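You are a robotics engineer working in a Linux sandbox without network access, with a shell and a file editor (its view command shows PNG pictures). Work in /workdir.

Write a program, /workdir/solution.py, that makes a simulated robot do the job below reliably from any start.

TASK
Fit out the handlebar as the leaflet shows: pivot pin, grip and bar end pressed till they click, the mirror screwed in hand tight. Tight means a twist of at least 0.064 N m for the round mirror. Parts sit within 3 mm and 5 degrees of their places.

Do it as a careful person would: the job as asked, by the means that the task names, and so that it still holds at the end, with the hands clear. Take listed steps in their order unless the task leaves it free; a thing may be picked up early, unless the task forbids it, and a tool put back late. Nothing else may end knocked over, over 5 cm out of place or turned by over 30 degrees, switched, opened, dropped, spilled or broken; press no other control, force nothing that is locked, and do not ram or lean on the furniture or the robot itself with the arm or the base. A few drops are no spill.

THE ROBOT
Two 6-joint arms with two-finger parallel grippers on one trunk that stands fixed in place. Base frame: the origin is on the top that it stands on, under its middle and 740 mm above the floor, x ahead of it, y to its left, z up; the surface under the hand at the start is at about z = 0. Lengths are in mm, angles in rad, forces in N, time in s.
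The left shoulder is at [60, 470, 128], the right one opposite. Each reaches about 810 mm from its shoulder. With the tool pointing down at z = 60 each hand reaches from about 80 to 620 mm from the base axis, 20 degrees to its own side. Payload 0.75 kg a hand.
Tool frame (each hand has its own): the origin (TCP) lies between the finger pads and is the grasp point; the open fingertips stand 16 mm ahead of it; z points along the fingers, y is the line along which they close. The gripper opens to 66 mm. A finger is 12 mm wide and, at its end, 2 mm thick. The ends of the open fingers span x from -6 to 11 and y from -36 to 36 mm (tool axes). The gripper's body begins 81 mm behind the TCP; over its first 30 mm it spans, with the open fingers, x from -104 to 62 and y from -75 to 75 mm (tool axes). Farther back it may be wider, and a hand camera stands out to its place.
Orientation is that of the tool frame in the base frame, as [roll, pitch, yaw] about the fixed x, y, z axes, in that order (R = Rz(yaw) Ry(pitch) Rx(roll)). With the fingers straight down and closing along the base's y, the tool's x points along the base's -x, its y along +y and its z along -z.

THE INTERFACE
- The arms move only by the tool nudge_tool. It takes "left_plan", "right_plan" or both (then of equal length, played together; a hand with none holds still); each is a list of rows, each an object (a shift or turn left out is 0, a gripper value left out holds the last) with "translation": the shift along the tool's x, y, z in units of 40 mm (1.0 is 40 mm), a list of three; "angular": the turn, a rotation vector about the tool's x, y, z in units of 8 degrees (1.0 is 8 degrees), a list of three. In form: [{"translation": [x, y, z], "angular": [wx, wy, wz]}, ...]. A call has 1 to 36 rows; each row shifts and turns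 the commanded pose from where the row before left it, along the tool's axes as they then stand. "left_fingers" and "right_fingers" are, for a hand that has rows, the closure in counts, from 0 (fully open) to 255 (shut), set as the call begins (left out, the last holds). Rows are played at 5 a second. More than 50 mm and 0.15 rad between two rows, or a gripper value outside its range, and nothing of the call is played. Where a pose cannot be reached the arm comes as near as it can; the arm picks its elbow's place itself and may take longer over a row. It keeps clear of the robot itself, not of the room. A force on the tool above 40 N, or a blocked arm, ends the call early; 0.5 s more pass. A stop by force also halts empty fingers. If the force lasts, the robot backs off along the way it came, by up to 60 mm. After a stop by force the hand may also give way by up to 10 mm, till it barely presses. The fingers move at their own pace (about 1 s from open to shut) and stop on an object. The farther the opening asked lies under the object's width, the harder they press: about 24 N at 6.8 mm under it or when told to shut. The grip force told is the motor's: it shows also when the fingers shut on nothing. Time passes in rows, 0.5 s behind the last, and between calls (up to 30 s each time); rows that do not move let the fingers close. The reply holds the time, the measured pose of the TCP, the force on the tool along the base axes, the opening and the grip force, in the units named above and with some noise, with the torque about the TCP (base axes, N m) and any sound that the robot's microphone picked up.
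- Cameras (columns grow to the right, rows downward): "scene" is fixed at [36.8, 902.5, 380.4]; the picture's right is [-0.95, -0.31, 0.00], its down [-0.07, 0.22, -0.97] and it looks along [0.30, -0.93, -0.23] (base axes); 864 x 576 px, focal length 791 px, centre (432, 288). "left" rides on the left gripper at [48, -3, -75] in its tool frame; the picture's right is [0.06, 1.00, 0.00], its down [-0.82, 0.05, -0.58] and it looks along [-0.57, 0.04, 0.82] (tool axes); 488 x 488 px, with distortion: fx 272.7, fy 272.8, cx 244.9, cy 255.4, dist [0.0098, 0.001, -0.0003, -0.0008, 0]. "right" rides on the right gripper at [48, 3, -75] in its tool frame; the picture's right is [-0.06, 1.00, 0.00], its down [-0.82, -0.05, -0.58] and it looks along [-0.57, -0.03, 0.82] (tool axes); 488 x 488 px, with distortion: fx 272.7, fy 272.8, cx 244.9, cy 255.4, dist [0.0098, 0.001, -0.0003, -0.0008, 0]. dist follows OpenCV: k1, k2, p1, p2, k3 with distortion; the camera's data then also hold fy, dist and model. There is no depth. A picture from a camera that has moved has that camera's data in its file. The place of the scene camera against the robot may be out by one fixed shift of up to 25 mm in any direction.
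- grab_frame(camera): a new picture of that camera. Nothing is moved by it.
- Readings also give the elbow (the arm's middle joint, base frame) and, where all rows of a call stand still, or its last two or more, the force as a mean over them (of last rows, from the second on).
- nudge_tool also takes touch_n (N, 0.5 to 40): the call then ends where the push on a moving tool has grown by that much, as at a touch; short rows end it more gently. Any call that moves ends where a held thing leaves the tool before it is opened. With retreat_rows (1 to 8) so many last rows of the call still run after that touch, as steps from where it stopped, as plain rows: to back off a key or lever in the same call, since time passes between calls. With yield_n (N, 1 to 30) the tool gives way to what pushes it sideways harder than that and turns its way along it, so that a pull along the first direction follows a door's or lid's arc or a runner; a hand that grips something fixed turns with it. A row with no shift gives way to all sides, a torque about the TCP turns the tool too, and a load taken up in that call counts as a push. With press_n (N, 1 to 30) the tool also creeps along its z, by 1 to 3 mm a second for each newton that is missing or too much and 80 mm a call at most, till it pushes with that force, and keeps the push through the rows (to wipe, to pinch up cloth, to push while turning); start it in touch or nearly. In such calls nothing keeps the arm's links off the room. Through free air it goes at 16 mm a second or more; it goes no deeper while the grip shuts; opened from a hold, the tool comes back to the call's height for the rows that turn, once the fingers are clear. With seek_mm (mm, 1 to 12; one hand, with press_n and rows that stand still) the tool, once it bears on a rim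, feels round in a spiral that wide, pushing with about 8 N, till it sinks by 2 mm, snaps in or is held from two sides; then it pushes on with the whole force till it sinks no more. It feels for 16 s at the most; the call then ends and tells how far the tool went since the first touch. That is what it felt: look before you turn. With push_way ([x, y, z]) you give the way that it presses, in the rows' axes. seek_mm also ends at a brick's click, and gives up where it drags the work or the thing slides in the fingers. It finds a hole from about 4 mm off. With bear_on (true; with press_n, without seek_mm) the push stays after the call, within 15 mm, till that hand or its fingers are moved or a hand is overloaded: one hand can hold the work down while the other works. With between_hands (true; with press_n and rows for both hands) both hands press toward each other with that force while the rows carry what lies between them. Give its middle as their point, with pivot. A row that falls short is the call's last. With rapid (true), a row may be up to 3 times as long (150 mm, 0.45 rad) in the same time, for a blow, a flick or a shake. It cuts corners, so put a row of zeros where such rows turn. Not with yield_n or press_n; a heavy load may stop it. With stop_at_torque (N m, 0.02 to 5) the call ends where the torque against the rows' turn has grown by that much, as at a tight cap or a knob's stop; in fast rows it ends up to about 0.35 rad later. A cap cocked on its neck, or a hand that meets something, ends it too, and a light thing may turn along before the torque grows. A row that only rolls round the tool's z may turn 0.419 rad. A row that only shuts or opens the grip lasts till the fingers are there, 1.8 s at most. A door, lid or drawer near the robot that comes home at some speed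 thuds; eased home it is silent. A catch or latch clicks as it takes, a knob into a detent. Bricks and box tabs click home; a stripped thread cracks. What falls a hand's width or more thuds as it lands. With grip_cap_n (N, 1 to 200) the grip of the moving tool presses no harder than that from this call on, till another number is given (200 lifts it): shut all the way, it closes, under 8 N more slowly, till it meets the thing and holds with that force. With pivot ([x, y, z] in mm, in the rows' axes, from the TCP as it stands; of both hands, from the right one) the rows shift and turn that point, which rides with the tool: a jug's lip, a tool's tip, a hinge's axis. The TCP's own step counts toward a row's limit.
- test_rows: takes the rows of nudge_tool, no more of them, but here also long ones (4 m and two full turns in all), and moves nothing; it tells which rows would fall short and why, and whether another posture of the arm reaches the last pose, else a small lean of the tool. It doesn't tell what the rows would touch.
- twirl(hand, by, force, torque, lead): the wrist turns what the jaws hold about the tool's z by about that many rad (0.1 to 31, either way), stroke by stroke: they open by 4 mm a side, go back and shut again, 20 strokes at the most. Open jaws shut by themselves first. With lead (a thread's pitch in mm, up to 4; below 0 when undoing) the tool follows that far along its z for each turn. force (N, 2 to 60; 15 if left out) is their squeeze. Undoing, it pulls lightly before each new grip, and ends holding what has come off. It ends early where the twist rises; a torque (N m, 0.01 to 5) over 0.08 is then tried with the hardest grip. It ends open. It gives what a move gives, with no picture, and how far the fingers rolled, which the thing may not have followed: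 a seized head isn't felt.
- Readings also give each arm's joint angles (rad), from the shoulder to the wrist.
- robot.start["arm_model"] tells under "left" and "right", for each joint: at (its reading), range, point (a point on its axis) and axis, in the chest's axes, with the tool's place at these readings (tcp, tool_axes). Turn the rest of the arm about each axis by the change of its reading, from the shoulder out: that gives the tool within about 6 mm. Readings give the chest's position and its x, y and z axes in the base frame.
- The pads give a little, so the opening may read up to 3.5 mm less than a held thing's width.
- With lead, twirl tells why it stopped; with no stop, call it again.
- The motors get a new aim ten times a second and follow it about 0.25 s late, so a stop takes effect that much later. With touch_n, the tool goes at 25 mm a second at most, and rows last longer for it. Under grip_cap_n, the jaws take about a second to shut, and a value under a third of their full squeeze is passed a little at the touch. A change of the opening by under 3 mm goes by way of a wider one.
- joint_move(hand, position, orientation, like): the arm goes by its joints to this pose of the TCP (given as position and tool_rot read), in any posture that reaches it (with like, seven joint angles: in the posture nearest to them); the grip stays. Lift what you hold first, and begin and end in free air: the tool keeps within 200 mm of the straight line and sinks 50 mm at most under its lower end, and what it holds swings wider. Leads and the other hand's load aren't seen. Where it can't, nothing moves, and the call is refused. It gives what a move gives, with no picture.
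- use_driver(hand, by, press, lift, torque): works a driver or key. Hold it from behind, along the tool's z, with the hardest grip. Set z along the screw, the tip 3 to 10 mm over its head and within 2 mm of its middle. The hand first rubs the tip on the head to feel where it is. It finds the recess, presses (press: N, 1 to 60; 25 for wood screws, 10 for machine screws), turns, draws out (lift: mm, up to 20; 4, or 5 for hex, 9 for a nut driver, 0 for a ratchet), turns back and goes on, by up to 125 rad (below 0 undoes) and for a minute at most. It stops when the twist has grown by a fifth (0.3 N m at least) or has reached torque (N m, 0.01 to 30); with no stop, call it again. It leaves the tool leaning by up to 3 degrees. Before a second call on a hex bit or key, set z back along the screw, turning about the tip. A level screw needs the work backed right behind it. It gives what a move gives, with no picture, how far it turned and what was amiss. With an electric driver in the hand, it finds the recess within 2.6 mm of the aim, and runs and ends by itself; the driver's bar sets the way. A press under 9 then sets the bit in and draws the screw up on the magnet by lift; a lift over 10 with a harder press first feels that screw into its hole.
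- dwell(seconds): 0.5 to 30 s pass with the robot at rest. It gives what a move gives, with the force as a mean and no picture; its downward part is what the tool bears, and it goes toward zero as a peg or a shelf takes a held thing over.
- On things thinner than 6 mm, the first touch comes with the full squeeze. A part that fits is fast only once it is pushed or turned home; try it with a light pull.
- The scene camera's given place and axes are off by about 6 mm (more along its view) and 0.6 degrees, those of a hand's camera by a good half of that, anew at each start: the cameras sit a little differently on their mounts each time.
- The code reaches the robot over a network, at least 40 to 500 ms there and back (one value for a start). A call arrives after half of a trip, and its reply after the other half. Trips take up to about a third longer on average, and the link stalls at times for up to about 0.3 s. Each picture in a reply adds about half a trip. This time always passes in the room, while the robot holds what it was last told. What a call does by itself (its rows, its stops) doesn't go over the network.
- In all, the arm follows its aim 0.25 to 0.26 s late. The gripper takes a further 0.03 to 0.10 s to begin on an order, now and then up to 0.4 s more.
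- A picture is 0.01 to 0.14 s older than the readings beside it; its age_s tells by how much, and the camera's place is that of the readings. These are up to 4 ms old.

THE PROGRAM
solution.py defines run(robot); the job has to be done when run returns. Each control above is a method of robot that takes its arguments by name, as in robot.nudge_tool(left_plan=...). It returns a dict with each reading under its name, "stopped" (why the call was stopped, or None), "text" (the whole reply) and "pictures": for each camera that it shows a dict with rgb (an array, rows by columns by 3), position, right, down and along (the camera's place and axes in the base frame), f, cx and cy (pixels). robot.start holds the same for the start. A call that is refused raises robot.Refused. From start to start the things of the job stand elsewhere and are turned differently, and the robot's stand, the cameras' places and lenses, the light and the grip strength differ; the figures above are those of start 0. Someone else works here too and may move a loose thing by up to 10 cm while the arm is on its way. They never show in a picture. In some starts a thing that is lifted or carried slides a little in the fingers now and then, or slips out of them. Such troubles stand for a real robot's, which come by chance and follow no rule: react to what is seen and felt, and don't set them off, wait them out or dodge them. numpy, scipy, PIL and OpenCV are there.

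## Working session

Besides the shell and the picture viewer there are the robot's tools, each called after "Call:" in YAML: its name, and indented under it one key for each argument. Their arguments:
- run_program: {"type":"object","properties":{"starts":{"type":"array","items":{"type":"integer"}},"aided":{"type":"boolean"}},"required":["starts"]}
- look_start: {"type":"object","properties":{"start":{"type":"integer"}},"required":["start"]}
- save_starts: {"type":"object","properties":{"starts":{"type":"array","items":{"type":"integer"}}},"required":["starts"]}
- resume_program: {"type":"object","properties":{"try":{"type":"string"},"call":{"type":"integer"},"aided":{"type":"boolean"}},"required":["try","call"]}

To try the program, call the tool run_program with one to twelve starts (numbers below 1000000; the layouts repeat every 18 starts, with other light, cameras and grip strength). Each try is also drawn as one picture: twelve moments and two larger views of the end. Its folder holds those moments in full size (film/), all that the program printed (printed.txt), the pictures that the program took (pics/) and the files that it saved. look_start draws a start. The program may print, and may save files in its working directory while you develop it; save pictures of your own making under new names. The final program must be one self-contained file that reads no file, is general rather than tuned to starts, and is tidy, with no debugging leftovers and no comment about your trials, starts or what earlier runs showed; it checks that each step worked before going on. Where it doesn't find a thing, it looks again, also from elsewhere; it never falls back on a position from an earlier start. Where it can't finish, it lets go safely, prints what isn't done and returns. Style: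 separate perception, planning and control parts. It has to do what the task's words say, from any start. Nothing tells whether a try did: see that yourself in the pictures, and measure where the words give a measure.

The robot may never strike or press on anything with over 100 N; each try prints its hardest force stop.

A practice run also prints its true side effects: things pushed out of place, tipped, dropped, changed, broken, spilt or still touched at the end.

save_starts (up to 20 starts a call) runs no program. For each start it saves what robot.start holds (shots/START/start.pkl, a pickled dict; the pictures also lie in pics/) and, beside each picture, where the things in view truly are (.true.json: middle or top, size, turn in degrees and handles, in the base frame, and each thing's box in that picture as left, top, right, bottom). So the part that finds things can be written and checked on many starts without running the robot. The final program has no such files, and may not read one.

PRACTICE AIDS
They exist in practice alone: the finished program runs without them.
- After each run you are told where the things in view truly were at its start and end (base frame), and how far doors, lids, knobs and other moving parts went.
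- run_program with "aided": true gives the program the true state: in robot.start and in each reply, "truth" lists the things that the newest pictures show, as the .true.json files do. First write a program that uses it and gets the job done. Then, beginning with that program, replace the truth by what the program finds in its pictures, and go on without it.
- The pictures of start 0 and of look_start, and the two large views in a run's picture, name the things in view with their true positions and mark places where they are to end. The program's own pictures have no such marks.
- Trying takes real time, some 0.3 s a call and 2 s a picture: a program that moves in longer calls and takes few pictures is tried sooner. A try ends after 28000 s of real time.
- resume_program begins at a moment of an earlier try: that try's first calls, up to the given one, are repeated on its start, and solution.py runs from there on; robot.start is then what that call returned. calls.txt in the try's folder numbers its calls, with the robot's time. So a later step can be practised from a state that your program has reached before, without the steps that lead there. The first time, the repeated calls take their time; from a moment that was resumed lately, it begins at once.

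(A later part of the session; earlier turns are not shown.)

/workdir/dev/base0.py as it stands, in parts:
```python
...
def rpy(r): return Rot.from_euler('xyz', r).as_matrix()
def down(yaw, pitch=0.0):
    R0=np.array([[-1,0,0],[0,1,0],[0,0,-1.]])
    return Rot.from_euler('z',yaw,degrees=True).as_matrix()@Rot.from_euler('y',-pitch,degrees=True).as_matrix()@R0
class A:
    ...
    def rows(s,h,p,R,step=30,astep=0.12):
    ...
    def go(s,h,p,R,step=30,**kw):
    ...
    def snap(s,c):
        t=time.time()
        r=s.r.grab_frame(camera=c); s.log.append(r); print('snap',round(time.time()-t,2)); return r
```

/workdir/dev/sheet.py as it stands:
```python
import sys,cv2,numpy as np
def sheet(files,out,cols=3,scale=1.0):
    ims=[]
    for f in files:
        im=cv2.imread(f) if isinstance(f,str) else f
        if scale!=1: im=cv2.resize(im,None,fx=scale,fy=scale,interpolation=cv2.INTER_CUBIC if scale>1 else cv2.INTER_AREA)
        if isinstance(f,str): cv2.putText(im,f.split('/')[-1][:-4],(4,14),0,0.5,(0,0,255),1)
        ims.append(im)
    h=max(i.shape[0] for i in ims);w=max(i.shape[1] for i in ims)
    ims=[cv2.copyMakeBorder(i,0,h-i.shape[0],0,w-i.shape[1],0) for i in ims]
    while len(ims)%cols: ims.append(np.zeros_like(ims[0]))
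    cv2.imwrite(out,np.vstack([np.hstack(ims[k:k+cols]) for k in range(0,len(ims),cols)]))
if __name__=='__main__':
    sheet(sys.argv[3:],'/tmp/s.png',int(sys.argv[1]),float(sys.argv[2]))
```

View /tmp/s.png

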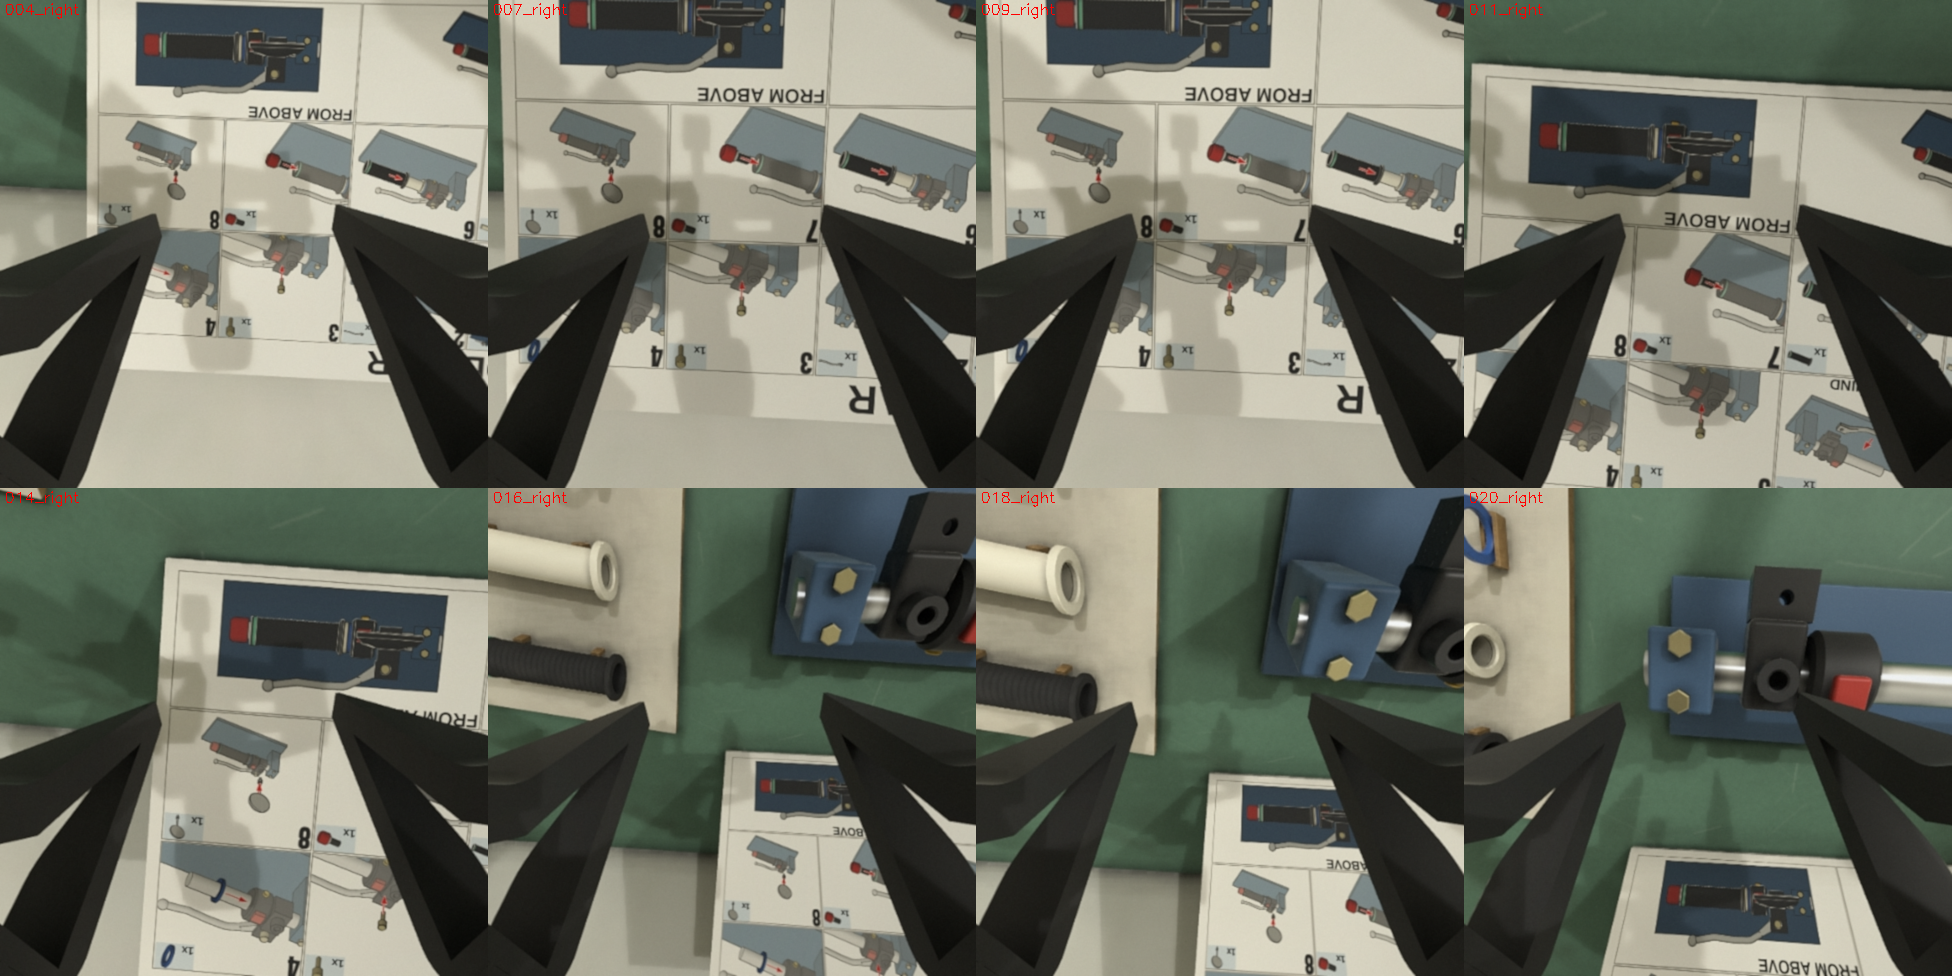

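```bash
cd /workdir; cat dev/base0.py > solution.py; cat >> solution.py <<'EOF'
def run(robot):
    a=A(robot)
    def ex(r):
        print('   >>',[l for l in r['text'].split('\n') if not l.startswith(('left_','right_p','right_t','right_w','right_g','right_f','right_e','chest','time'))])
    a.go('right',[400,-100,300],down(0,30))
    a.go('right',[480,-90,230],down(0,25))
    a.go('right',[520,-60,200],down(0,25))
    r=robot.test_rows(right_plan=a.rows('right',np.array([520,40,200.]),down(0,25))); print(r['text'],list(r))
    ex(a.go('right',[520,40,200],down(0,25)))
    ex(a.go('right',[520,40,201],down(0,25)))
    a.go('left',[400,200,300],down(0,30))
    for y,x,z in((110,500,190),(110,530,230),(110,470,130),(30,500,190),(30,530,230)):
        if y==30 and x==500: a.go('right',[400,-300,300],down(0,0))
        a.go('left',[x,y,z],down(0,25));a.snap('left')
    a.go('left',[400,200,300],down(0,30))
    pickle.dump(a.log,open('log.pkl','wb'))
EOF
```

```text
(no output)
```

Call:
run_program:
  starts: [0]

```text
start 0: the program ran to its end; ended at 23 s after 19 calls; force stops 0; side effects: none; picture: runs/003_start0/film.png
truly, at the start (base frame, mm): handlebar stub middle [308.0, -34.0, 57.0], turned 89.0 degrees; brake lever middle [171.0, 174.0, 6.0], turned 118.0 degrees; blue thrust ring middle [230.0, -299.0, 30.0], turned -61.0 degrees; throttle tube middle [297.0, -367.0, 31.0], turned -80.0 degrees; pivot pin middle [323.0, 168.0, 17.0], turned 3.0 degrees; hand grip middle [381.0, -376.0, 35.0], turned 91.0 degrees; red bar end middle [217.0, -400.0, 29.0], turned 83.0 degrees; round mirror middle [384.0, 302.0, 95.0], turned -77.0 degrees; grip board middle [317.0, -370.0, 12.0], turned -97.0 degrees; lever board middle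 [300.0, 283.0, 17.0], turned -77.0 degrees; teal t-shirt middle [465.0, 742.0, 38.0], its own corners (two of the hem, then the upper outer ends) [[337.0, 791.0, 6.0], [407.0, 634.0, 6.0], [484.0, 661.0, 18.0], [428.0, 795.0, 5.0]], the middle of its top edge [508.0, 660.0, 8.0], 13% lying open; washing basket middle [343.0, 734.0, 43.0], turned -90.0 degrees; teal t-shirt middle [213.0, 732.0, 40.0], its own corners (two of the hem, then the upper outer ends) [[278.0, 752.0, 6.0], [266.0, 762.0, 6.0], [298.0, 727.0, 5.0], [249.0, 847.0, 44.0]], the middle of its top edge [165.0, 764.0, 80.0], 12% lying open
truly, at the end (base frame, mm): handlebar stub middle [308.0, -34.0, 57.0], turned 89.0 degrees; brake lever middle [171.0, 174.0, 6.0], turned 118.0 degrees; blue thrust ring middle [230.0, -299.0, 30.0], turned -61.0 degrees; throttle tube middle [297.0, -367.0, 31.0], turned -80.0 degrees; pivot pin middle [323.0, 168.0, 17.0], turned 3.0 degrees; hand grip middle [381.0, -376.0, 35.0], turned 91.0 degrees; red bar end middle [217.0, -400.0, 29.0], turned 83.0 degrees; round mirror middle [384.0, 302.0, 95.0], turned -77.0 degrees; lever board middle [300.0, 283.0, 17.0], turned -77.0 degrees; grip board middle [317.0, -370.0, 12.0], turned -97.0 degrees; handlebar leaflet middle [589.0, -6.0, 133.0], turned -89.0 degrees
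go right [ 400. -100.  300.] err [-2.9 -3.3 -2.3] [-0.53  0.2   0.08] F [-5.0, -8.3, -5.4] None [] 1.79
go right [480. -90. 230.] err [-2.3  0.1  0.5] [-0.34 -0.21 -0.14] F [-8.4, -9.9, -4.9] None [] 0.97
go right [520. -60. 200.] err [-6.7 -4.8  5.4] [-0.19 -0.21  0.  ] F [-4.3, -4.6, -1.1] None [] 0.85
right hand would fall short: row 1, 2, 3, 4 (row 1: the arm is stretched; short by 24.0 mm and 0.0 rad; no clear posture reaches the last pose from here) ['stopped', 'text', 'right hand would fall short', 'pictures']
go right [520.  40. 200.] err [  -6.3 -104.6    4.4] [-0.19 -0.21  0.12] F [-3.6, -3.7, -1.3] None [] 0.68
   >> ['right_joint angles: [0.834, 0.908, 0.0, 0.255, -0.323, 1.67, 0.747]', 'right hand out of reach, approached as far as the arm can: row 1 (row 1: the arm is stretched; short by 23.0 mm and 0.0 rad)', "right joints allow a turn about the tool's z of: [2.269, -3.665]"]
go right [520.  40. 201.] err [  -6.8 -104.5    4.3] [-0.08 -0.21  0.05] F [-3.5, -3.8, 0.1] None [] 0.64
   >> ['right_joint angles: [0.834, 0.909, 0.0, 0.246, -0.323, 1.676, 0.747]', "right joints allow a turn about the tool's z of: [2.269, -3.665]"]
go left [400. 200. 300.] err [-3.1  3.6 -2. ] [ 0.63  0.26 -0.02] F [-4.7, 4.8, -4.6] None [] 2.11
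go left [500. 110. 190.] err [-3.9  0.9 -0.5] [ 0.81 -0.5   0.  ] F [-8.6, 8.1, -4.8] None [] 1.5
snap 1.21
go left [530. 110. 230.] err [-2.9 -0.9 -1.2] [ 1.02 -0.27  0.1 ] F [-10.6, 9.5, -5.4] None [] 0.95
snap 0.83
go left [470. 110. 130.] err [  0.8   0.2 -20.4] [2.18 1.09 0.26] F [8.3, -8.2, 0.2] None [] 1.21
snap 0.88
go right [ 400. -300.  300.] err [  -3.3 -104.2   -2.6] [0.09 0.4  0.09] F [8.1, 1.5, 4.2] None [] 2.62
go left [500.  30. 190.] err [ -3.7   9.1 -12.2] [ 1.17 -0.1   0.28] F [-4.6, 6.5, -1.5] None [] 1.83
snap 0.91
go left [530.  30. 230.] err [-32.9   7.3 -44.8] [ 0.29 -0.78  0.05] F [0.3, -0.2, 1.4] None [] 0.88
snap 0.83
go left [400. 200. 300.] err [-29.5   4.6 -52.2] [0.98 0.61 0.29] F [5.3, -5.7, 2.3] None [] 2.08
```

```bash
cd /workdir; python3 -c "
import cv2,glob,sys
sys.path.insert(0,'dev')
from sheet import sheet
f=sorted(glob.glob('runs/003_start0/pics/*left.png'))[1:]
ims=[cv2.imread(x)[::-1,::-1][100:] for x in f]
sheet([ims[0],ims[1],ims[3],ims[2]],'/tmp/s.png',2,1.8)"
```

```text
(no output)
```

View /tmp/s.png

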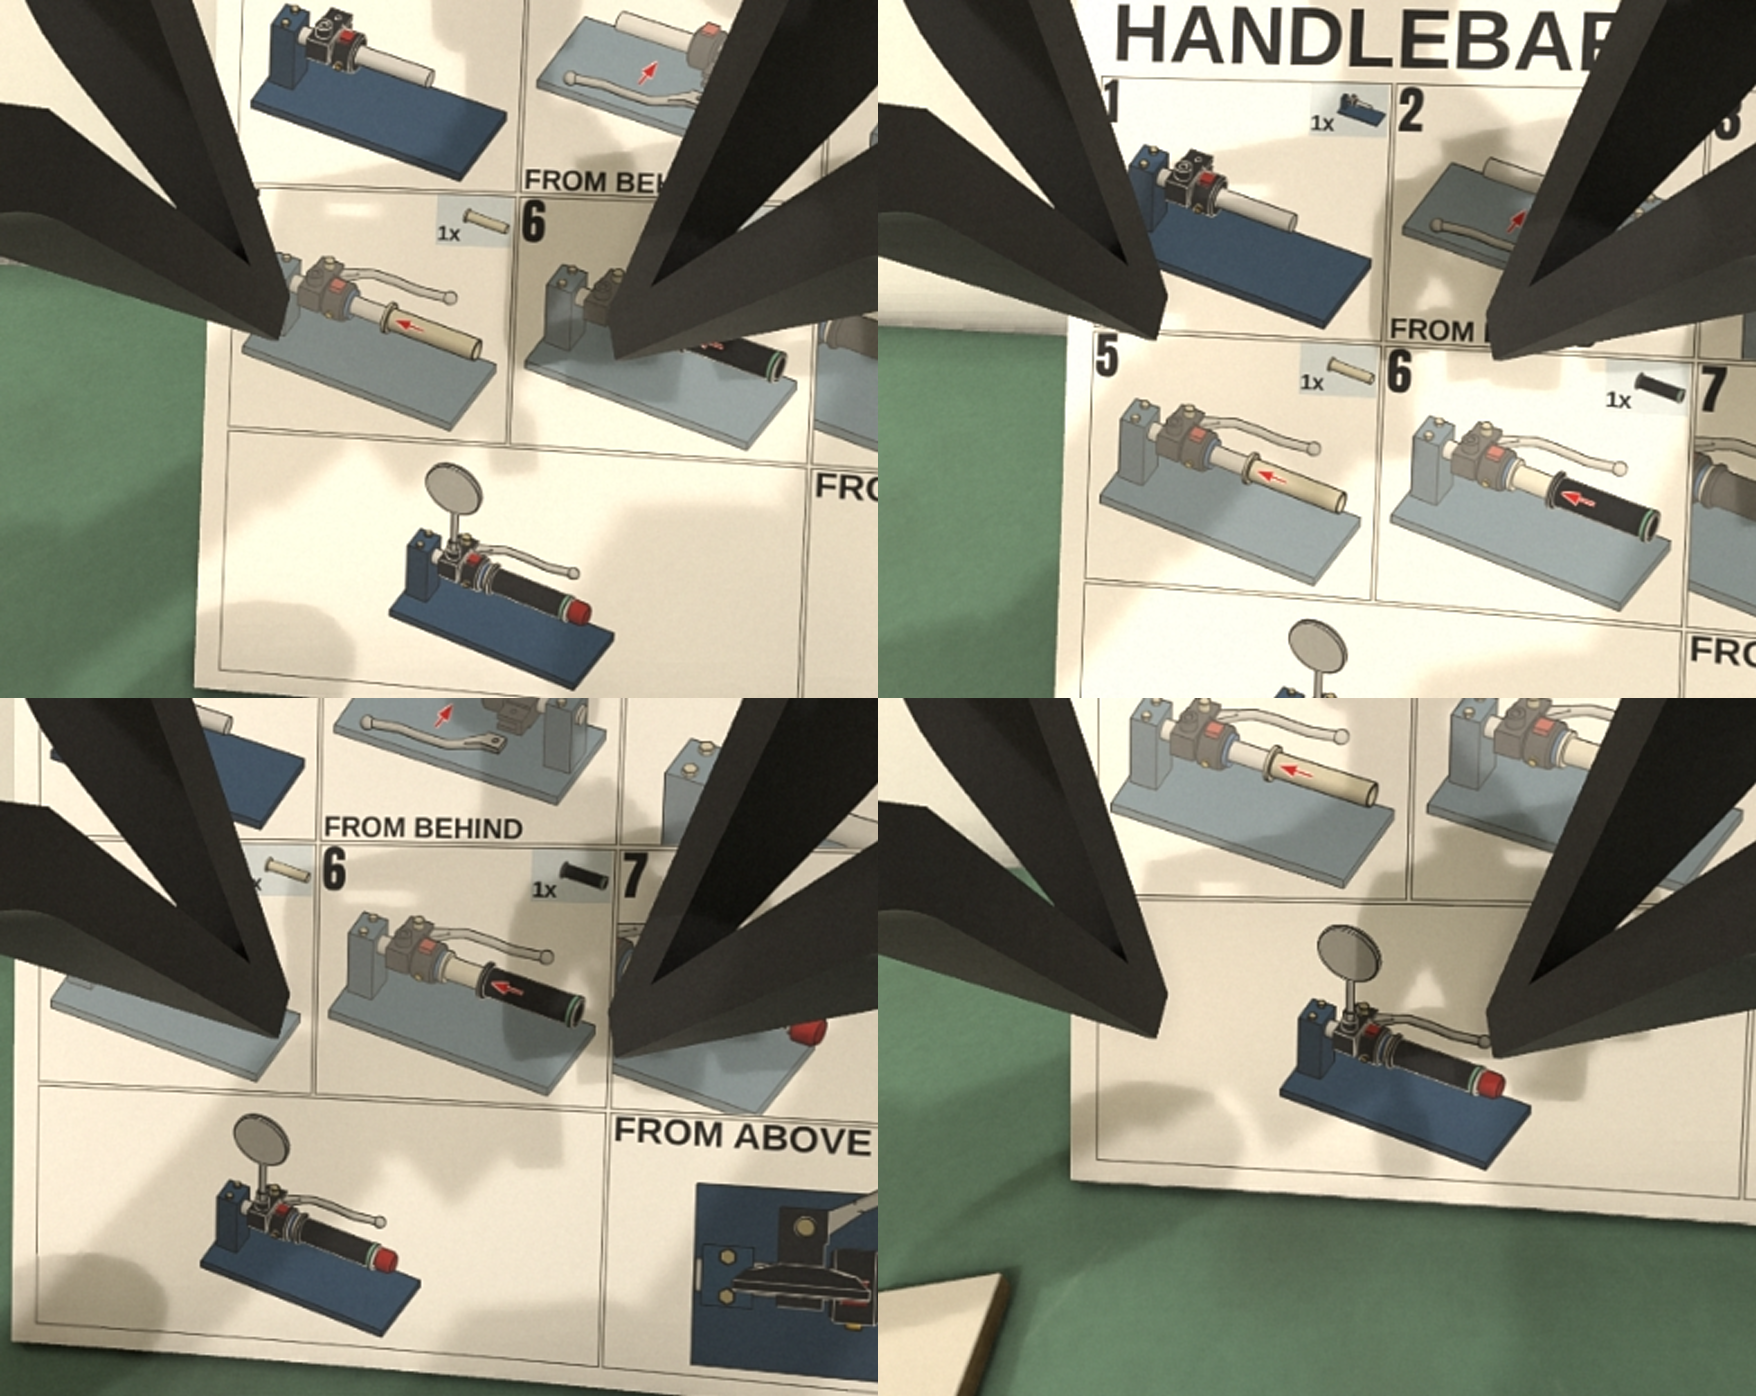

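```bash
cd /workdir
cat > dev/kin0.py <<'EOF'
def Rz(a): c,s=np.cos(a),np.sin(a); return np.array([[c,-s,0],[s,c,0],[0,0,1.]])
def Ry(a): c,s=np.cos(a),np.sin(a); return np.array([[c,0,s],[0,1,0],[-s,0,c]])
def Rx(a): c,s=np.cos(a),np.sin(a); return np.array([[1,0,0],[0,c,-s],[0,s,c]])
L1=np.hypot(300,59.55); A1=np.arctan2(59.55,300); L2=300.; L3=199.7
def q6(h,r):
    q=np.array(r[h+'_joint angles'])[[0,1,3,4,5,6]]
    return q*(np.array([-1,1,1,-1,1,-1]) if h=='left' else 1)
def fk(h,q,frames=False):
    S=np.array([60,470 if h=='left' else -470,128.])
    R0=Rz(q[0]); E=S+R0@Ry(q[1]+A1)@[0,0,L1]
    R2=R0@Ry(q[1]+q[2]); W=E+R2[:,2]*L2
    R3=R2@Rz(q[3]); R4=R3@Ry(q[4]); R=R4@Rz(q[5]); p=W+R[:,2]*L3
    if frames:
        ax=[np.array([0,0,1.]),R0[:,1],R0[:,1],R2[:,2],R3[:,1],R4[:,2]]; pts=[S,S,E,W,W,W]
        return p,R,np.array([np.r_[np.cross(a,p-o),a] for a,o in zip(ax,pts)]).T
    return p,R
def ik(h,p,R):
    S=np.array([60,470 if h=='left' else -470,128.])
    W=p-R[:,2]*L3-S; q0=np.arctan2(W[1],W[0]); r=np.hypot(W[0],W[1]); d=np.linalg.norm(W)
    c=(d*d-L1*L1-L2*L2)/(2*L1*L2)
    if abs(c)>1: return None
    b=np.arccos(c); a=np.arctan2(r,W[2])-np.arctan2(L2*np.sin(b),L1+L2*c)
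    q1=a-A1;q2=b+A1
    M=(Rz(q0)@Ry(q1+q2)).T@R
    return np.array([q0,q1,q2,np.arctan2(M[1,2],M[0,2]),np.arccos(np.clip(M[2,2],-1,1)),np.arctan2(M[2,1],-M[2,0])])
def look(cam,target,spin,h):
    """tool pose so that the hand camera at cam looks at target, tool yaw near spin"""
    al=np.array(target,float)-cam; al/=np.linalg.norm(al)
    y=Rz(np.radians(spin))@[0,1,0]; y-=al*(al@y); y/=np.linalg.norm(y)
    C=np.c_[y,np.cross(al,y),al]
    Ct=np.c_[[0,1,0],[-.82,0,-.572],[-.572,0,.82]]
    R=Rot.from_matrix(C@Ct.T).as_matrix()
    return np.array(cam)-R@[48,0,-75],R
EOF
cat dev/base0.py dev/kin0.py > /tmp/t.py; cat >> /tmp/t.py <<'EOF'
for i in range(0,18,3):
    s=pickle.load(open(f'shots/{i}/start.pkl','rb'))
    for h in('left','right'):
        q=q6(h,s);p,R=fk(h,q)
        print(i,h,(p-s[h+'_position']).round(1),np.degrees(Rot.from_matrix(R.T@rpy(s[h+'_tool_rot'])).as_rotvec()).round(2),(ik(h,p,R)-q).round(3))
EOF
python3 /tmp/t.py
cat dev/base0.py dev/kin0.py > solution.py; cat >> solution.py <<'EOF'
def run(robot):
    a=A(robot); data=[]; shots=[]
    T={t['name']:t for t in robot.start['truth']}
    st=T['handlebar stub']; c=np.array(st['centre']); c[2]=0; Rs=Rz(np.radians(st['yaw']))
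    def go(h,p,R,**k):
        r=a.go(h,p,R,**k); data.append((h,np.array(p),R,{k:v for k,v in r.items() if k!='pictures'})); return r
    rng=np.random.default_rng(0)
    for h,sg in(('right',1),('left',-1)):
        go(h,[330,-200*sg,260],down(0))
        n=0
        for tries in range(4000):
            if n>=16: break
            tg=c+Rs@np.array([rng.uniform(-110,40),0,70]); 
            az=rng.uniform(0,2*np.pi); el=np.radians(rng.uniform(35,90)); d=rng.uniform(150,270)
            cam=tg+d*np.array([np.cos(az)*np.cos(el),np.sin(az)*np.cos(el),np.sin(el)])
            p,R=look(cam,tg,rng.uniform(-180,180),h)
            R=R@Ry(np.radians(-15)); p=cam-R@[48,0,-75]
            q=ik(h,p,R)
            if q is None or q[2]<0.5 or q[1]>1.1 or not .5<q[4]<2.1 or abs(q[3])>1.0 or abs(q[5])>2.2 or p[2]<150 or p[0]>430 or p[0]<190 or R[2,2]>-.7: continue
            q0=ik(h,*a.cmd[h])
            if abs(q0[5]-q[5])>2.0: continue
            go(h,p,R); r=go(h,p,R)
            s=a.snap(h); shots.append((h,data[-1][3],s['pictures'][h])); n+=1
        p0=np.array([330,-150*sg,220.]); go(h,p0,down(0))
        if h=='right':
            for ax in range(3):
                for d in [1,1,1,2,2,-1,-1,-2,-2,-2,-2,-2,-2,3,3,3]:
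                    p0=p0+np.eye(3)[ax]*d; go(h,p0,down(0))
        go(h,[330,-330*sg,280],down(0))
    pickle.dump((data,shots),open('log.pkl','wb'))
EOF
```

```text
0 left [-0.1  0.4 -0.4] [ 0.02 -0.08  0.06] [0. 0. 0. 0. 0. 0.]
0 right [-0.1  0.2 -0.1] [ 0.02 -0.03 -0.01] [-0. -0.  0. -0.  0.  0.]
3 left [0.2 0.1 0.2] [-0.08 -0.06  0.03] [ 0. -0.  0.  0. -0.  0.]
3 right [-0.2  0.5  0.2] [0.06 0.   0.12] [ 0.  0. -0.  0.  0.  0.]
6 left [ 0.1 -0.4  0.2] [-0.1   0.06 -0.02] [ 0.  0.  0. -0.  0.  0.]
6 right [-0.3  0.1  0. ] [ 0.   -0.05 -0.05] [ 0.  0.  0.  0. -0.  0.]
9 left [ 0.   0.6 -0.7] [ 0.02 -0.14  0.06] [-0.  0.  0. -0. -0. -0.]
9 right [ 0.1 -0.1 -0.2] [-0.03 -0.02  0.06] [-0. -0.  0. -0.  0.  0.]
12 left [-0.1  0.1 -0. ] [ 0.02 -0.02 -0.06] [ 0.  0.  0. -0. -0.  0.]
12 right [-0.  0.  0.] [-0.04 -0.    0.08] [ 0.  0.  0.  0. -0.  0.]
15 left [-0.1 -0.2  0.4] [-0.04 -0.04 -0.06] [-0.  0. -0.  0.  0. -0.]
15 right [ 0.4  0.1 -0. ] [ 0.07 -0.01 -0.03] [ 0.  0.  0. -0.  0.  0.]
```

Call:
run_program:
  starts: [10]
  aided: true

```text
start 10: the program ran to its end; ended at 203 s after 150 calls; force stops 0; side effects: none; picture: runs/004_start10/film.png
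truly, at the start (base frame, mm): handlebar stub middle [328.0, -48.0, 57.0], turned -90.0 degrees; brake lever middle [141.0, 172.0, 6.0], turned -70.0 degrees; blue thrust ring middle [181.0, -341.0, 30.0], turned -35.0 degrees; throttle tube middle [271.0, -372.0, 31.0], turned -53.0 degrees; pivot pin middle [453.0, 64.0, 17.0], turned 176.0 degrees; hand grip middle [351.0, -343.0, 35.0], turned 118.0 degrees; red bar end middle [215.0, -437.0, 29.0], turned 110.0 degrees; round mirror middle [387.0, 296.0, 95.0], turned -89.0 degrees; lever board middle [301.0, 294.0, 17.0], turned -89.0 degrees; grip board middle [290.0, -365.0, 12.0], turned -70.0 degrees; teal t-shirt middle [213.0, 732.0, 40.0], its own corners (two of the hem, then the upper outer ends) [[278.0, 752.0, 6.0], [266.0, 762.0, 6.0], [298.0, 727.0, 5.0], [249.0, 847.0, 44.0]], the middle of its top edge [165.0, 764.0, 80.0], 12% lying open; washing basket middle [343.0, 734.0, 43.0], turned -90.0 degrees; teal t-shirt middle [465.0, 742.0, 38.0], its own corners (two of the hem, then the upper outer ends) [[337.0, 791.0, 6.0], [407.0, 634.0, 6.0], [484.0, 661.0, 18.0], [428.0, 795.0, 5.0]], the middle of its top edge [508.0, 660.0, 8.0], 13% lying open
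truly, at the end (base frame, mm): handlebar stub middle [328.0, -48.0, 57.0], turned -90.0 degrees; brake lever middle [141.0, 172.0, 6.0], turned -70.0 degrees; blue thrust ring middle [181.0, -341.0, 30.0], turned -35.0 degrees; throttle tube middle [271.0, -372.0, 31.0], turned -53.0 degrees; pivot pin middle [453.0, 64.0, 17.0], turned 176.0 degrees; hand grip middle [351.0, -343.0, 35.0], turned 118.0 degrees; red bar end middle [215.0, -437.0, 29.0], turned 110.0 degrees; round mirror middle [387.0, 296.0, 95.0], turned -89.0 degrees; lever board middle [301.0, 294.0, 17.0], turned -89.0 degrees; grip board middle [290.0, -365.0, 12.0], turned -70.0 degrees; handlebar leaflet middle [601.0, -67.0, 133.0], turned -91.0 degrees
] None [] 1.22
go left [268.2  26.8 182.1] err [ 0.9  3.3 -4.7] [ 1.   -0.05 -0.03] F [-0.9, 6.6, -1.4] None [] 0.73
snap 1.04
go left [346.3  53.2 155.5] err [ 0.2  0.9 -4.1] [ 0.8  -0.53 -0.41] F [-6.9, 8.9, -3.2] None [] 1.65
go left [346.3  53.2 155.5] err [ 0.2  0.6 -3.8] [ 0.88 -0.3  -0.42] F [-6.8, 9.9, -4.1] None [] 0.64
snap 1.82
go left [298.9  34.2 183.4] err [  1.2  -0.6 -16.6] [2.33 0.57 0.44] F [3.2, -9.1, 1.0] None [] 1.62
go left [298.9  34.2 183.4] err [  1.1  -0.2 -16.8] [2.41 0.48 0.26] F [2.9, -9.1, 1.1] None [] 1.14
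snap 0.79
go left [338.7  30.8 152.2] err [-1.3  1.6 -3.2] [ 0.78 -0.55 -0.39] F [-7.7, 9.4, -2.3] None [] 1.6
go left [338.7  30.8 152.2] err [-0.9  0.7 -3.3] [ 0.74 -0.44 -0.45] F [-6.9, 9.7, -3.0] None [] 0.72
snap 1.1
go left [324.2  76.4 215.5] err [  3.3  -3.2 -16.4] [2.1  0.76 0.47] F [5.5, -8.2, 3.3] None [] 1.27
go left [324.2  76.4 215.5] err [  2.9  -3.3 -16.7] [2.14 0.58 0.21] F [5.3, -8.6, 3.3] None [] 0.65
snap 1.26
go left [341.9 100.7 200.7] err [  1.9  -2.1 -12. ] [ 1.72  0.15 -0.52] F [4.7, -6.4, 2.6] None [] 1.28
go left [341.9 100.7 200.7] err [  1.8  -1.7 -12.5] [ 1.91  0.28 -0.3 ] F [5.8, -6.7, 1.8] None [] 0.64
snap 0.99
go left [267.6  62.8 221. ] err [  0.7  -3.5 -12.2] [ 1.67  0.37 -0.28] F [2.1, -7.7, 1.2] None [] 1.31
go left [267.6  62.8 221. ] err [  0.5  -3.1 -12.1] [ 1.79  0.2  -0.16] F [1.9, -5.0, 0.7] None [] 0.59
snap 1.05
go left [279.3 -15.6 220. ] err [-0.5  2.2 -5.4] [ 0.94 -0.2   0.11] F [-3.0, 10.8, -3.5] None [] 0.95
go left [279.3 -15.6 220. ] err [-0.5  1.7 -5.3] [ 1.07 -0.22  0.12] F [-3.8, 10.4, -5.1] None [] 0.93
snap 0.75
go left [346.4  96.1 196.9] err [  0.6  -1.3 -14.1] [ 1.68  0.29 -0.18] F [5.8, -6.2, 1.0] None [] 1.4
go left [346.4  96.1 196.9] err [  0.8  -0.8 -14. ] [ 1.48  0.41 -0.29] F [5.1, -4.8, 0.4] None [] 0.6
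snap 1.01
go left [3.416e+02 1.000e-01 1.661e+02] err [ 1.2  2.2 -5. ] [ 1.07 -0.16 -0.1 ] F [-8.1, 10.3, -3.7] None [] 1.83
go left [3.416e+02 1.000e-01 1.661e+02] err [ 0.6  1.4 -5. ] [ 1.13 -0.17  0.01] F [-1.5, 2.1, -0.4] None [] 0.62
snap 1.23
go left [319.7  48.5 177.9] err [  2.8  -0.1 -18. ] [ 2.35  0.75 -0.25] F [6.6, -7.3, 1.8] None [] 1.01
go left [319.7  48.5 177.9] err [  2.7   0.4 -17.7] [ 2.25  0.63 -0.18] F [5.7, -8.3, 1.8] None [] 0.61
snap 1.05
go left [330. 150. 220.] err [  1.9  -3.8 -13.3] [ 1.59  0.62 -0.79] F [5.5, -8.0, 2.4] None [] 2.2
go left [330. 330. 280.] err [ 4.5 -5.  -4.1] [ 0.78  0.57 -0.1 ] F [6.2, -3.5, 2.9] None [] 1.34
```

```bash
cd /workdir; cat dev/base0.py dev/kin0.py > dev/k0.py; cat > /tmp/t.py <<'EOF'
import sys; sys.path.insert(0,'dev')
from k0 import *
np.set_printoptions(suppress=True,linewidth=200,precision=2)
data,shots=pickle.load(open('runs/004_start10/log.pkl','rb'))
prev=None
for i,(h,p,R,r) in enumerate(data):
    qc=ik(h,p,R); q=ik(h,np.array(r[h+'_position']),rpy(r[h+'_tool_rot'])); J=fk(h,q,True)[2]
    w=np.r_[np.array(r[h+'_wrist_force'])/1000,r[h+'_torque']]
    if (i<24 and i%2==0) or 33<i<52 or 66<i<83: print(i,'dq',((qc-prev)*1000).round(0) if prev is not None else '','e',((qc-q)*1000).round(0),'tau',(J.T@w).round(2), (np.array(r[h+'_position'])-p).round(1) if i>33 else '')
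    if prev is None or np.abs(qc-prev).max()>0: prev=qc
EOF
python3 /tmp/t.py; python3 dev/sheet.py 4 1 $(ls runs/004_start10/pics/*right.png | tail -16 | head -12)
```

```text
0 dq  e [  2.   8. -10.   2.  -4.   1.] tau [-0.29  0.54  2.45 -0.16  1.65  0.01] 
2 dq [0. 0. 0. 0. 0. 0.] e [ -2.  -4.  10.   7. -10.  -5.] tau [ 1.77 -0.13  1.61 -0.02  2.3  -0.  ] 
4 dq [0. 0. 0. 0. 0. 0.] e [  1. -39.  16.  -1. -12.  -4.] tau [ 0.05  1.97  1.54 -0.15  0.62 -0.06] 
6 dq [0. 0. 0. 0. 0. 0.] e [  3. -38.   7.   3.  -3.  -5.] tau [-0.19 -0.28 -2.46 -0.13 -1.69  0.  ] 
8 dq [0. 0. 0. 0. 0. 0.] e [-1.  0.  2.  5. -4.  2.] tau [ 0.76  0.55  2.16 -0.51  1.63  0.  ] 
10 dq [0. 0. 0. 0. 0. 0.] e [  3.   4.  11.  -1. -11.   3.] tau [-0.34 -1.18 -1.08  0.12 -0.25  0.02] 
12 dq [0. 0. 0. 0. 0. 0.] e [ 1.  2. -1.  2.  0.  5.] tau [ 0.24  0.59  2.16 -0.07  1.54 -0.06] 
14 dq [0. 0. 0. 0. 0. 0.] e [  3. -23.   3.   1.  -5.   3.] tau [ 0.47  0.15 -1.96 -0.23 -1.15 -0.01] 
16 dq [0. 0. 0. 0. 0. 0.] e [-4.  4. -6.  6. -2.  4.] tau [ 0.48  0.17  2.14 -0.03  1.54  0.02] 
18 dq [0. 0. 0. 0. 0. 0.] e [-2. -2.  3.  4. -6. -4.] tau [ 0.53 -0.02  1.07 -0.02  0.96 -0.01] 
20 dq [0. 0. 0. 0. 0. 0.] e [  0. -38.   7.   1.  -8.  -2.] tau [ 0.03  0.   -2.14 -0.04 -1.79  0.02] 
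22 dq [0. 0. 0. 0. 0. 0.] e [  1. -37.  10.   1. -10.  -4.] tau [ 0.27  0.01 -2.34 -0.19 -1.73  0.02] 
34 dq [-2.  2. -3.  0.  1. -2.] e [ -3. -33.   2.   3.  -3.   3.] tau [ 0.31  0.45 -1.43  0.11 -1.38  0.04] [  1.1   2.5 -13. ]
35 dq [-2.  2. -3.  0.  1. -2.] e [ -3. -29.  -2.   5.  -1.   1.] tau [ 0.15  0.53 -0.71  0.01 -0.77  0.03] [  1.    1.5 -12.7]
36 dq [-2.  2. -3.  0.  1. -2.] e [ -4. -25.  -6.   4.   1.   0.] tau [-0.04  0.83  0.06 -0.01 -0.45  0.03] [  0.1   1.4 -12.5]
37 dq [-4.  5. -7.  0.  2. -4.] e [ -5. -21. -11.   4.   1.  -1.] tau [ 0.02  0.91  1.27 -0.    0.47  0.  ] [ -1.    0.8 -12. ]
38 dq [-4.  5. -7.  0.  2. -4.] e [ -4. -16.  -8.   2.   2.  -0.] tau [0.32 0.98 1.73 0.12 0.67 0.  ] [-0.9  0.9 -9.2]
39 dq [ 2. -2.  3.  0. -1.  2.] e [ -2. -19.  -3.   2.  -1.   2.] tau [-0.07  1.17  1.59 -0.1   0.47 -0.01] [ 0.3  1.  -8.8]
40 dq [ 2. -2.  3.  0. -1.  2.] e [ -1. -20.  -1.   4.  -0.   3.] tau [-0.05  0.22 -0.49 -0.05 -0.51  0.03] [ 1.2  1.  -8.8]
41 dq [ 4. -5.  7.  0. -2.  4.] e [  1. -24.   5.   3.  -1.   5.] tau [ 0.01 -0.27 -1.71 -0.04 -1.16  0.  ] [ 2.7  1.4 -8.8]
42 dq [ 4. -5.  7.  0. -2.  4.] e [  3. -28.   7.   3.  -3.   7.] tau [-0.1  -0.2  -2.19 -0.08 -1.53 -0.05] [ 3.4  1.2 -9.9]
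43 dq [ 4. -5.  6.  0. -2.  4.] e [  3. -33.   7.   3.  -5.   7.] tau [-0.13 -0.55 -2.54 -0.12 -1.57 -0.02] [  3.4   1.4 -11.8]
44 dq [ 4. -5.  6.  0. -2.  4.] e [  1. -37.  10.   4.  -6.   7.] tau [-0.18 -0.26 -2.54 -0.16 -1.71  0.01] [  3.3   2.2 -12.8]
45 dq [ 4. -5.  6.  0. -2.  4.] e [  2. -37.   7.   4.  -4.   8.] tau [ 0.23  0.28 -2.2   0.1  -1.71 -0.03] [  3.7   1.9 -13.5]
46 dq [ 4. -5.  6.  0. -2.  4.] e [  1. -36.   6.   4.  -4.   5.] tau [ 0.12  0.07 -2.43  0.   -1.79 -0.01] [  3.2   1.9 -13.2]
47 dq [-6.  7. -9.  0.  3. -6.] e [ -4. -29.  -3.   4.  -2.  -0.] tau [ 0.2   1.2   0.63  0.06 -0.18 -0.02] [  0.2   1.8 -13.1]
48 dq [ -6.   7. -10.   0.   3.  -6.] e [ -4. -20. -10.   2.   3.  -0.] tau [-0.25  1.12  1.39 -0.16  0.43  0.01] [ -0.8   1.1 -11.5]
49 dq [ -5.   7. -10.   0.   3.  -5.] e [ -4. -14. -11.   3.   5.  -0.] tau [ 0.03  1.23  1.56 -0.03  0.4  -0.02] [-0.9  0.7 -9.2]
50 dq [ 2.  3. -4.  0.  1.  2.] e [ -1. -11. -14.   2.   6.   3.] tau [-0.12  1.09  1.94 -0.1   0.82 -0.01] [-0.4 -0.4 -8.7]
51 dq [ 2.  3. -4.  0.  1.  2.] e [ 0. -9. -9.  3.  3.  4.] tau [-0.06  0.9   1.92 -0.02  0.87  0.06] [ 0.4 -0.6 -6.3]
67 dq [ 0.  0. -4.  0.  3.  0.] e [  1.  -6. -11.   2.   5.   4.] tau [-0.14  0.82  1.99 -0.07  0.96 -0.05] [ 0.1 -0.8 -5.9]
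68 dq [ 0.  0. -4.  0.  3.  0.] e [-0. -7. -8.  3.  3.  5.] tau [-0.09  0.6   1.83 -0.05  0.95  0.02] [ 0.2 -0.5 -5.2]
69 dq [ 0.  0. -7.  0.  7.  0.] e [ 1. -6. -8.  2.  4.  6.] tau [-0.11  1.16  2.11 -0.06  0.88 -0.01] [ 0.4 -0.5 -4.8]
70 dq [ 0.  0. -7.  0.  7.  0.] e [  1.  -5. -14.   2.   7.   6.] tau [-0.34  0.83  1.94 -0.19  0.9   0.  ] [ 0.  -0.9 -6.5]
71 dq [ 0. -0.  4.  0. -3.  0.] e [ -0.  -5. -10.   3.   4.   5.] tau [0.2  0.31 1.46 0.1  0.8  0.01] [ 0.1 -0.8 -5.3]
72 dq [ 0. -0.  4.  0. -3.  0.] e [-1. -6. -5.  3.  0.  4.] tau [-0.11 -0.14 -0.08 -0.04  0.13 -0.01] [ 0.1 -0.5 -4.2]
73 dq [ 0. -0.  7.  0. -7.  0.] e [ 0. -8.  4.  1. -4.  6.] tau [-0.12 -0.32 -0.75 -0.11 -0.3  -0.02] [ 0.8  0.3 -2.1]
74 dq [ 0. -0.  7.  0. -7.  0.] e [-0. -8. 10.  2. -7.  5.] tau [-0.2  -0.69 -1.33 -0.13 -0.57  0.02] [ 1.1  0.7 -0.6]
75 dq [ 0. -0.  7.  0. -7.  0.] e [ 0. -8.  9.  2. -7.  5.] tau [-0.13 -0.68 -1.33 -0.09 -0.56  0.01] [ 1.2  0.5 -0.7]
76 dq [ 0. -0.  7.  0. -7.  0.] e [ 0. -8.  7.  2. -5.  5.] tau [ 0.26 -0.71 -1.23  0.12 -0.42 -0.04] [ 1.   0.5 -1.2]
77 dq [ 0. -0.  7.  0. -7.  0.] e [-1. -8.  8.  3. -7.  4.] tau [ 0.05 -0.6  -1.32  0.03 -0.56 -0.  ] [ 0.9  0.5 -1.2]
78 dq [ 0. -0.  7.  0. -7. -0.] e [-0. -8.  7.  2. -5.  3.] tau [ 0.16 -0.86 -1.78  0.03 -0.78 -0.  ] [ 0.9  0.6 -1.1]
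79 dq [  0.   0. -10.   0.  10.   0.] e [-1. -8. -3.  3.  5.  3.] tau [-0.26 -0.19 -0.37 -0.15 -0.28 -0.01] [ 0.8  0.6 -4.3]
80 dq [  0.   0. -10.   0.  10.   0.] e [ -0.  -7. -13.   1.   5.   3.] tau [-0.45  1.19  1.82 -0.27  0.63 -0.04] [-0.5 -0.7 -7.1]
81 dq [  0.   0. -11.   0.  10.   0.] e [ -1.  -7. -11.   3.   4.   5.] tau [ 0.06  0.92  2.01  0.    0.92 -0.01] [-0.3 -0.6 -6.2]
82 dq [-391. -384.  275.    0.  110. -391.] e [ -8. -28.   4.   1.   9.  -4.] tau [-0.07 -0.02 -2.01 -0.07 -1.5   0.  ] [ 4.9  5.  -7.3]
```

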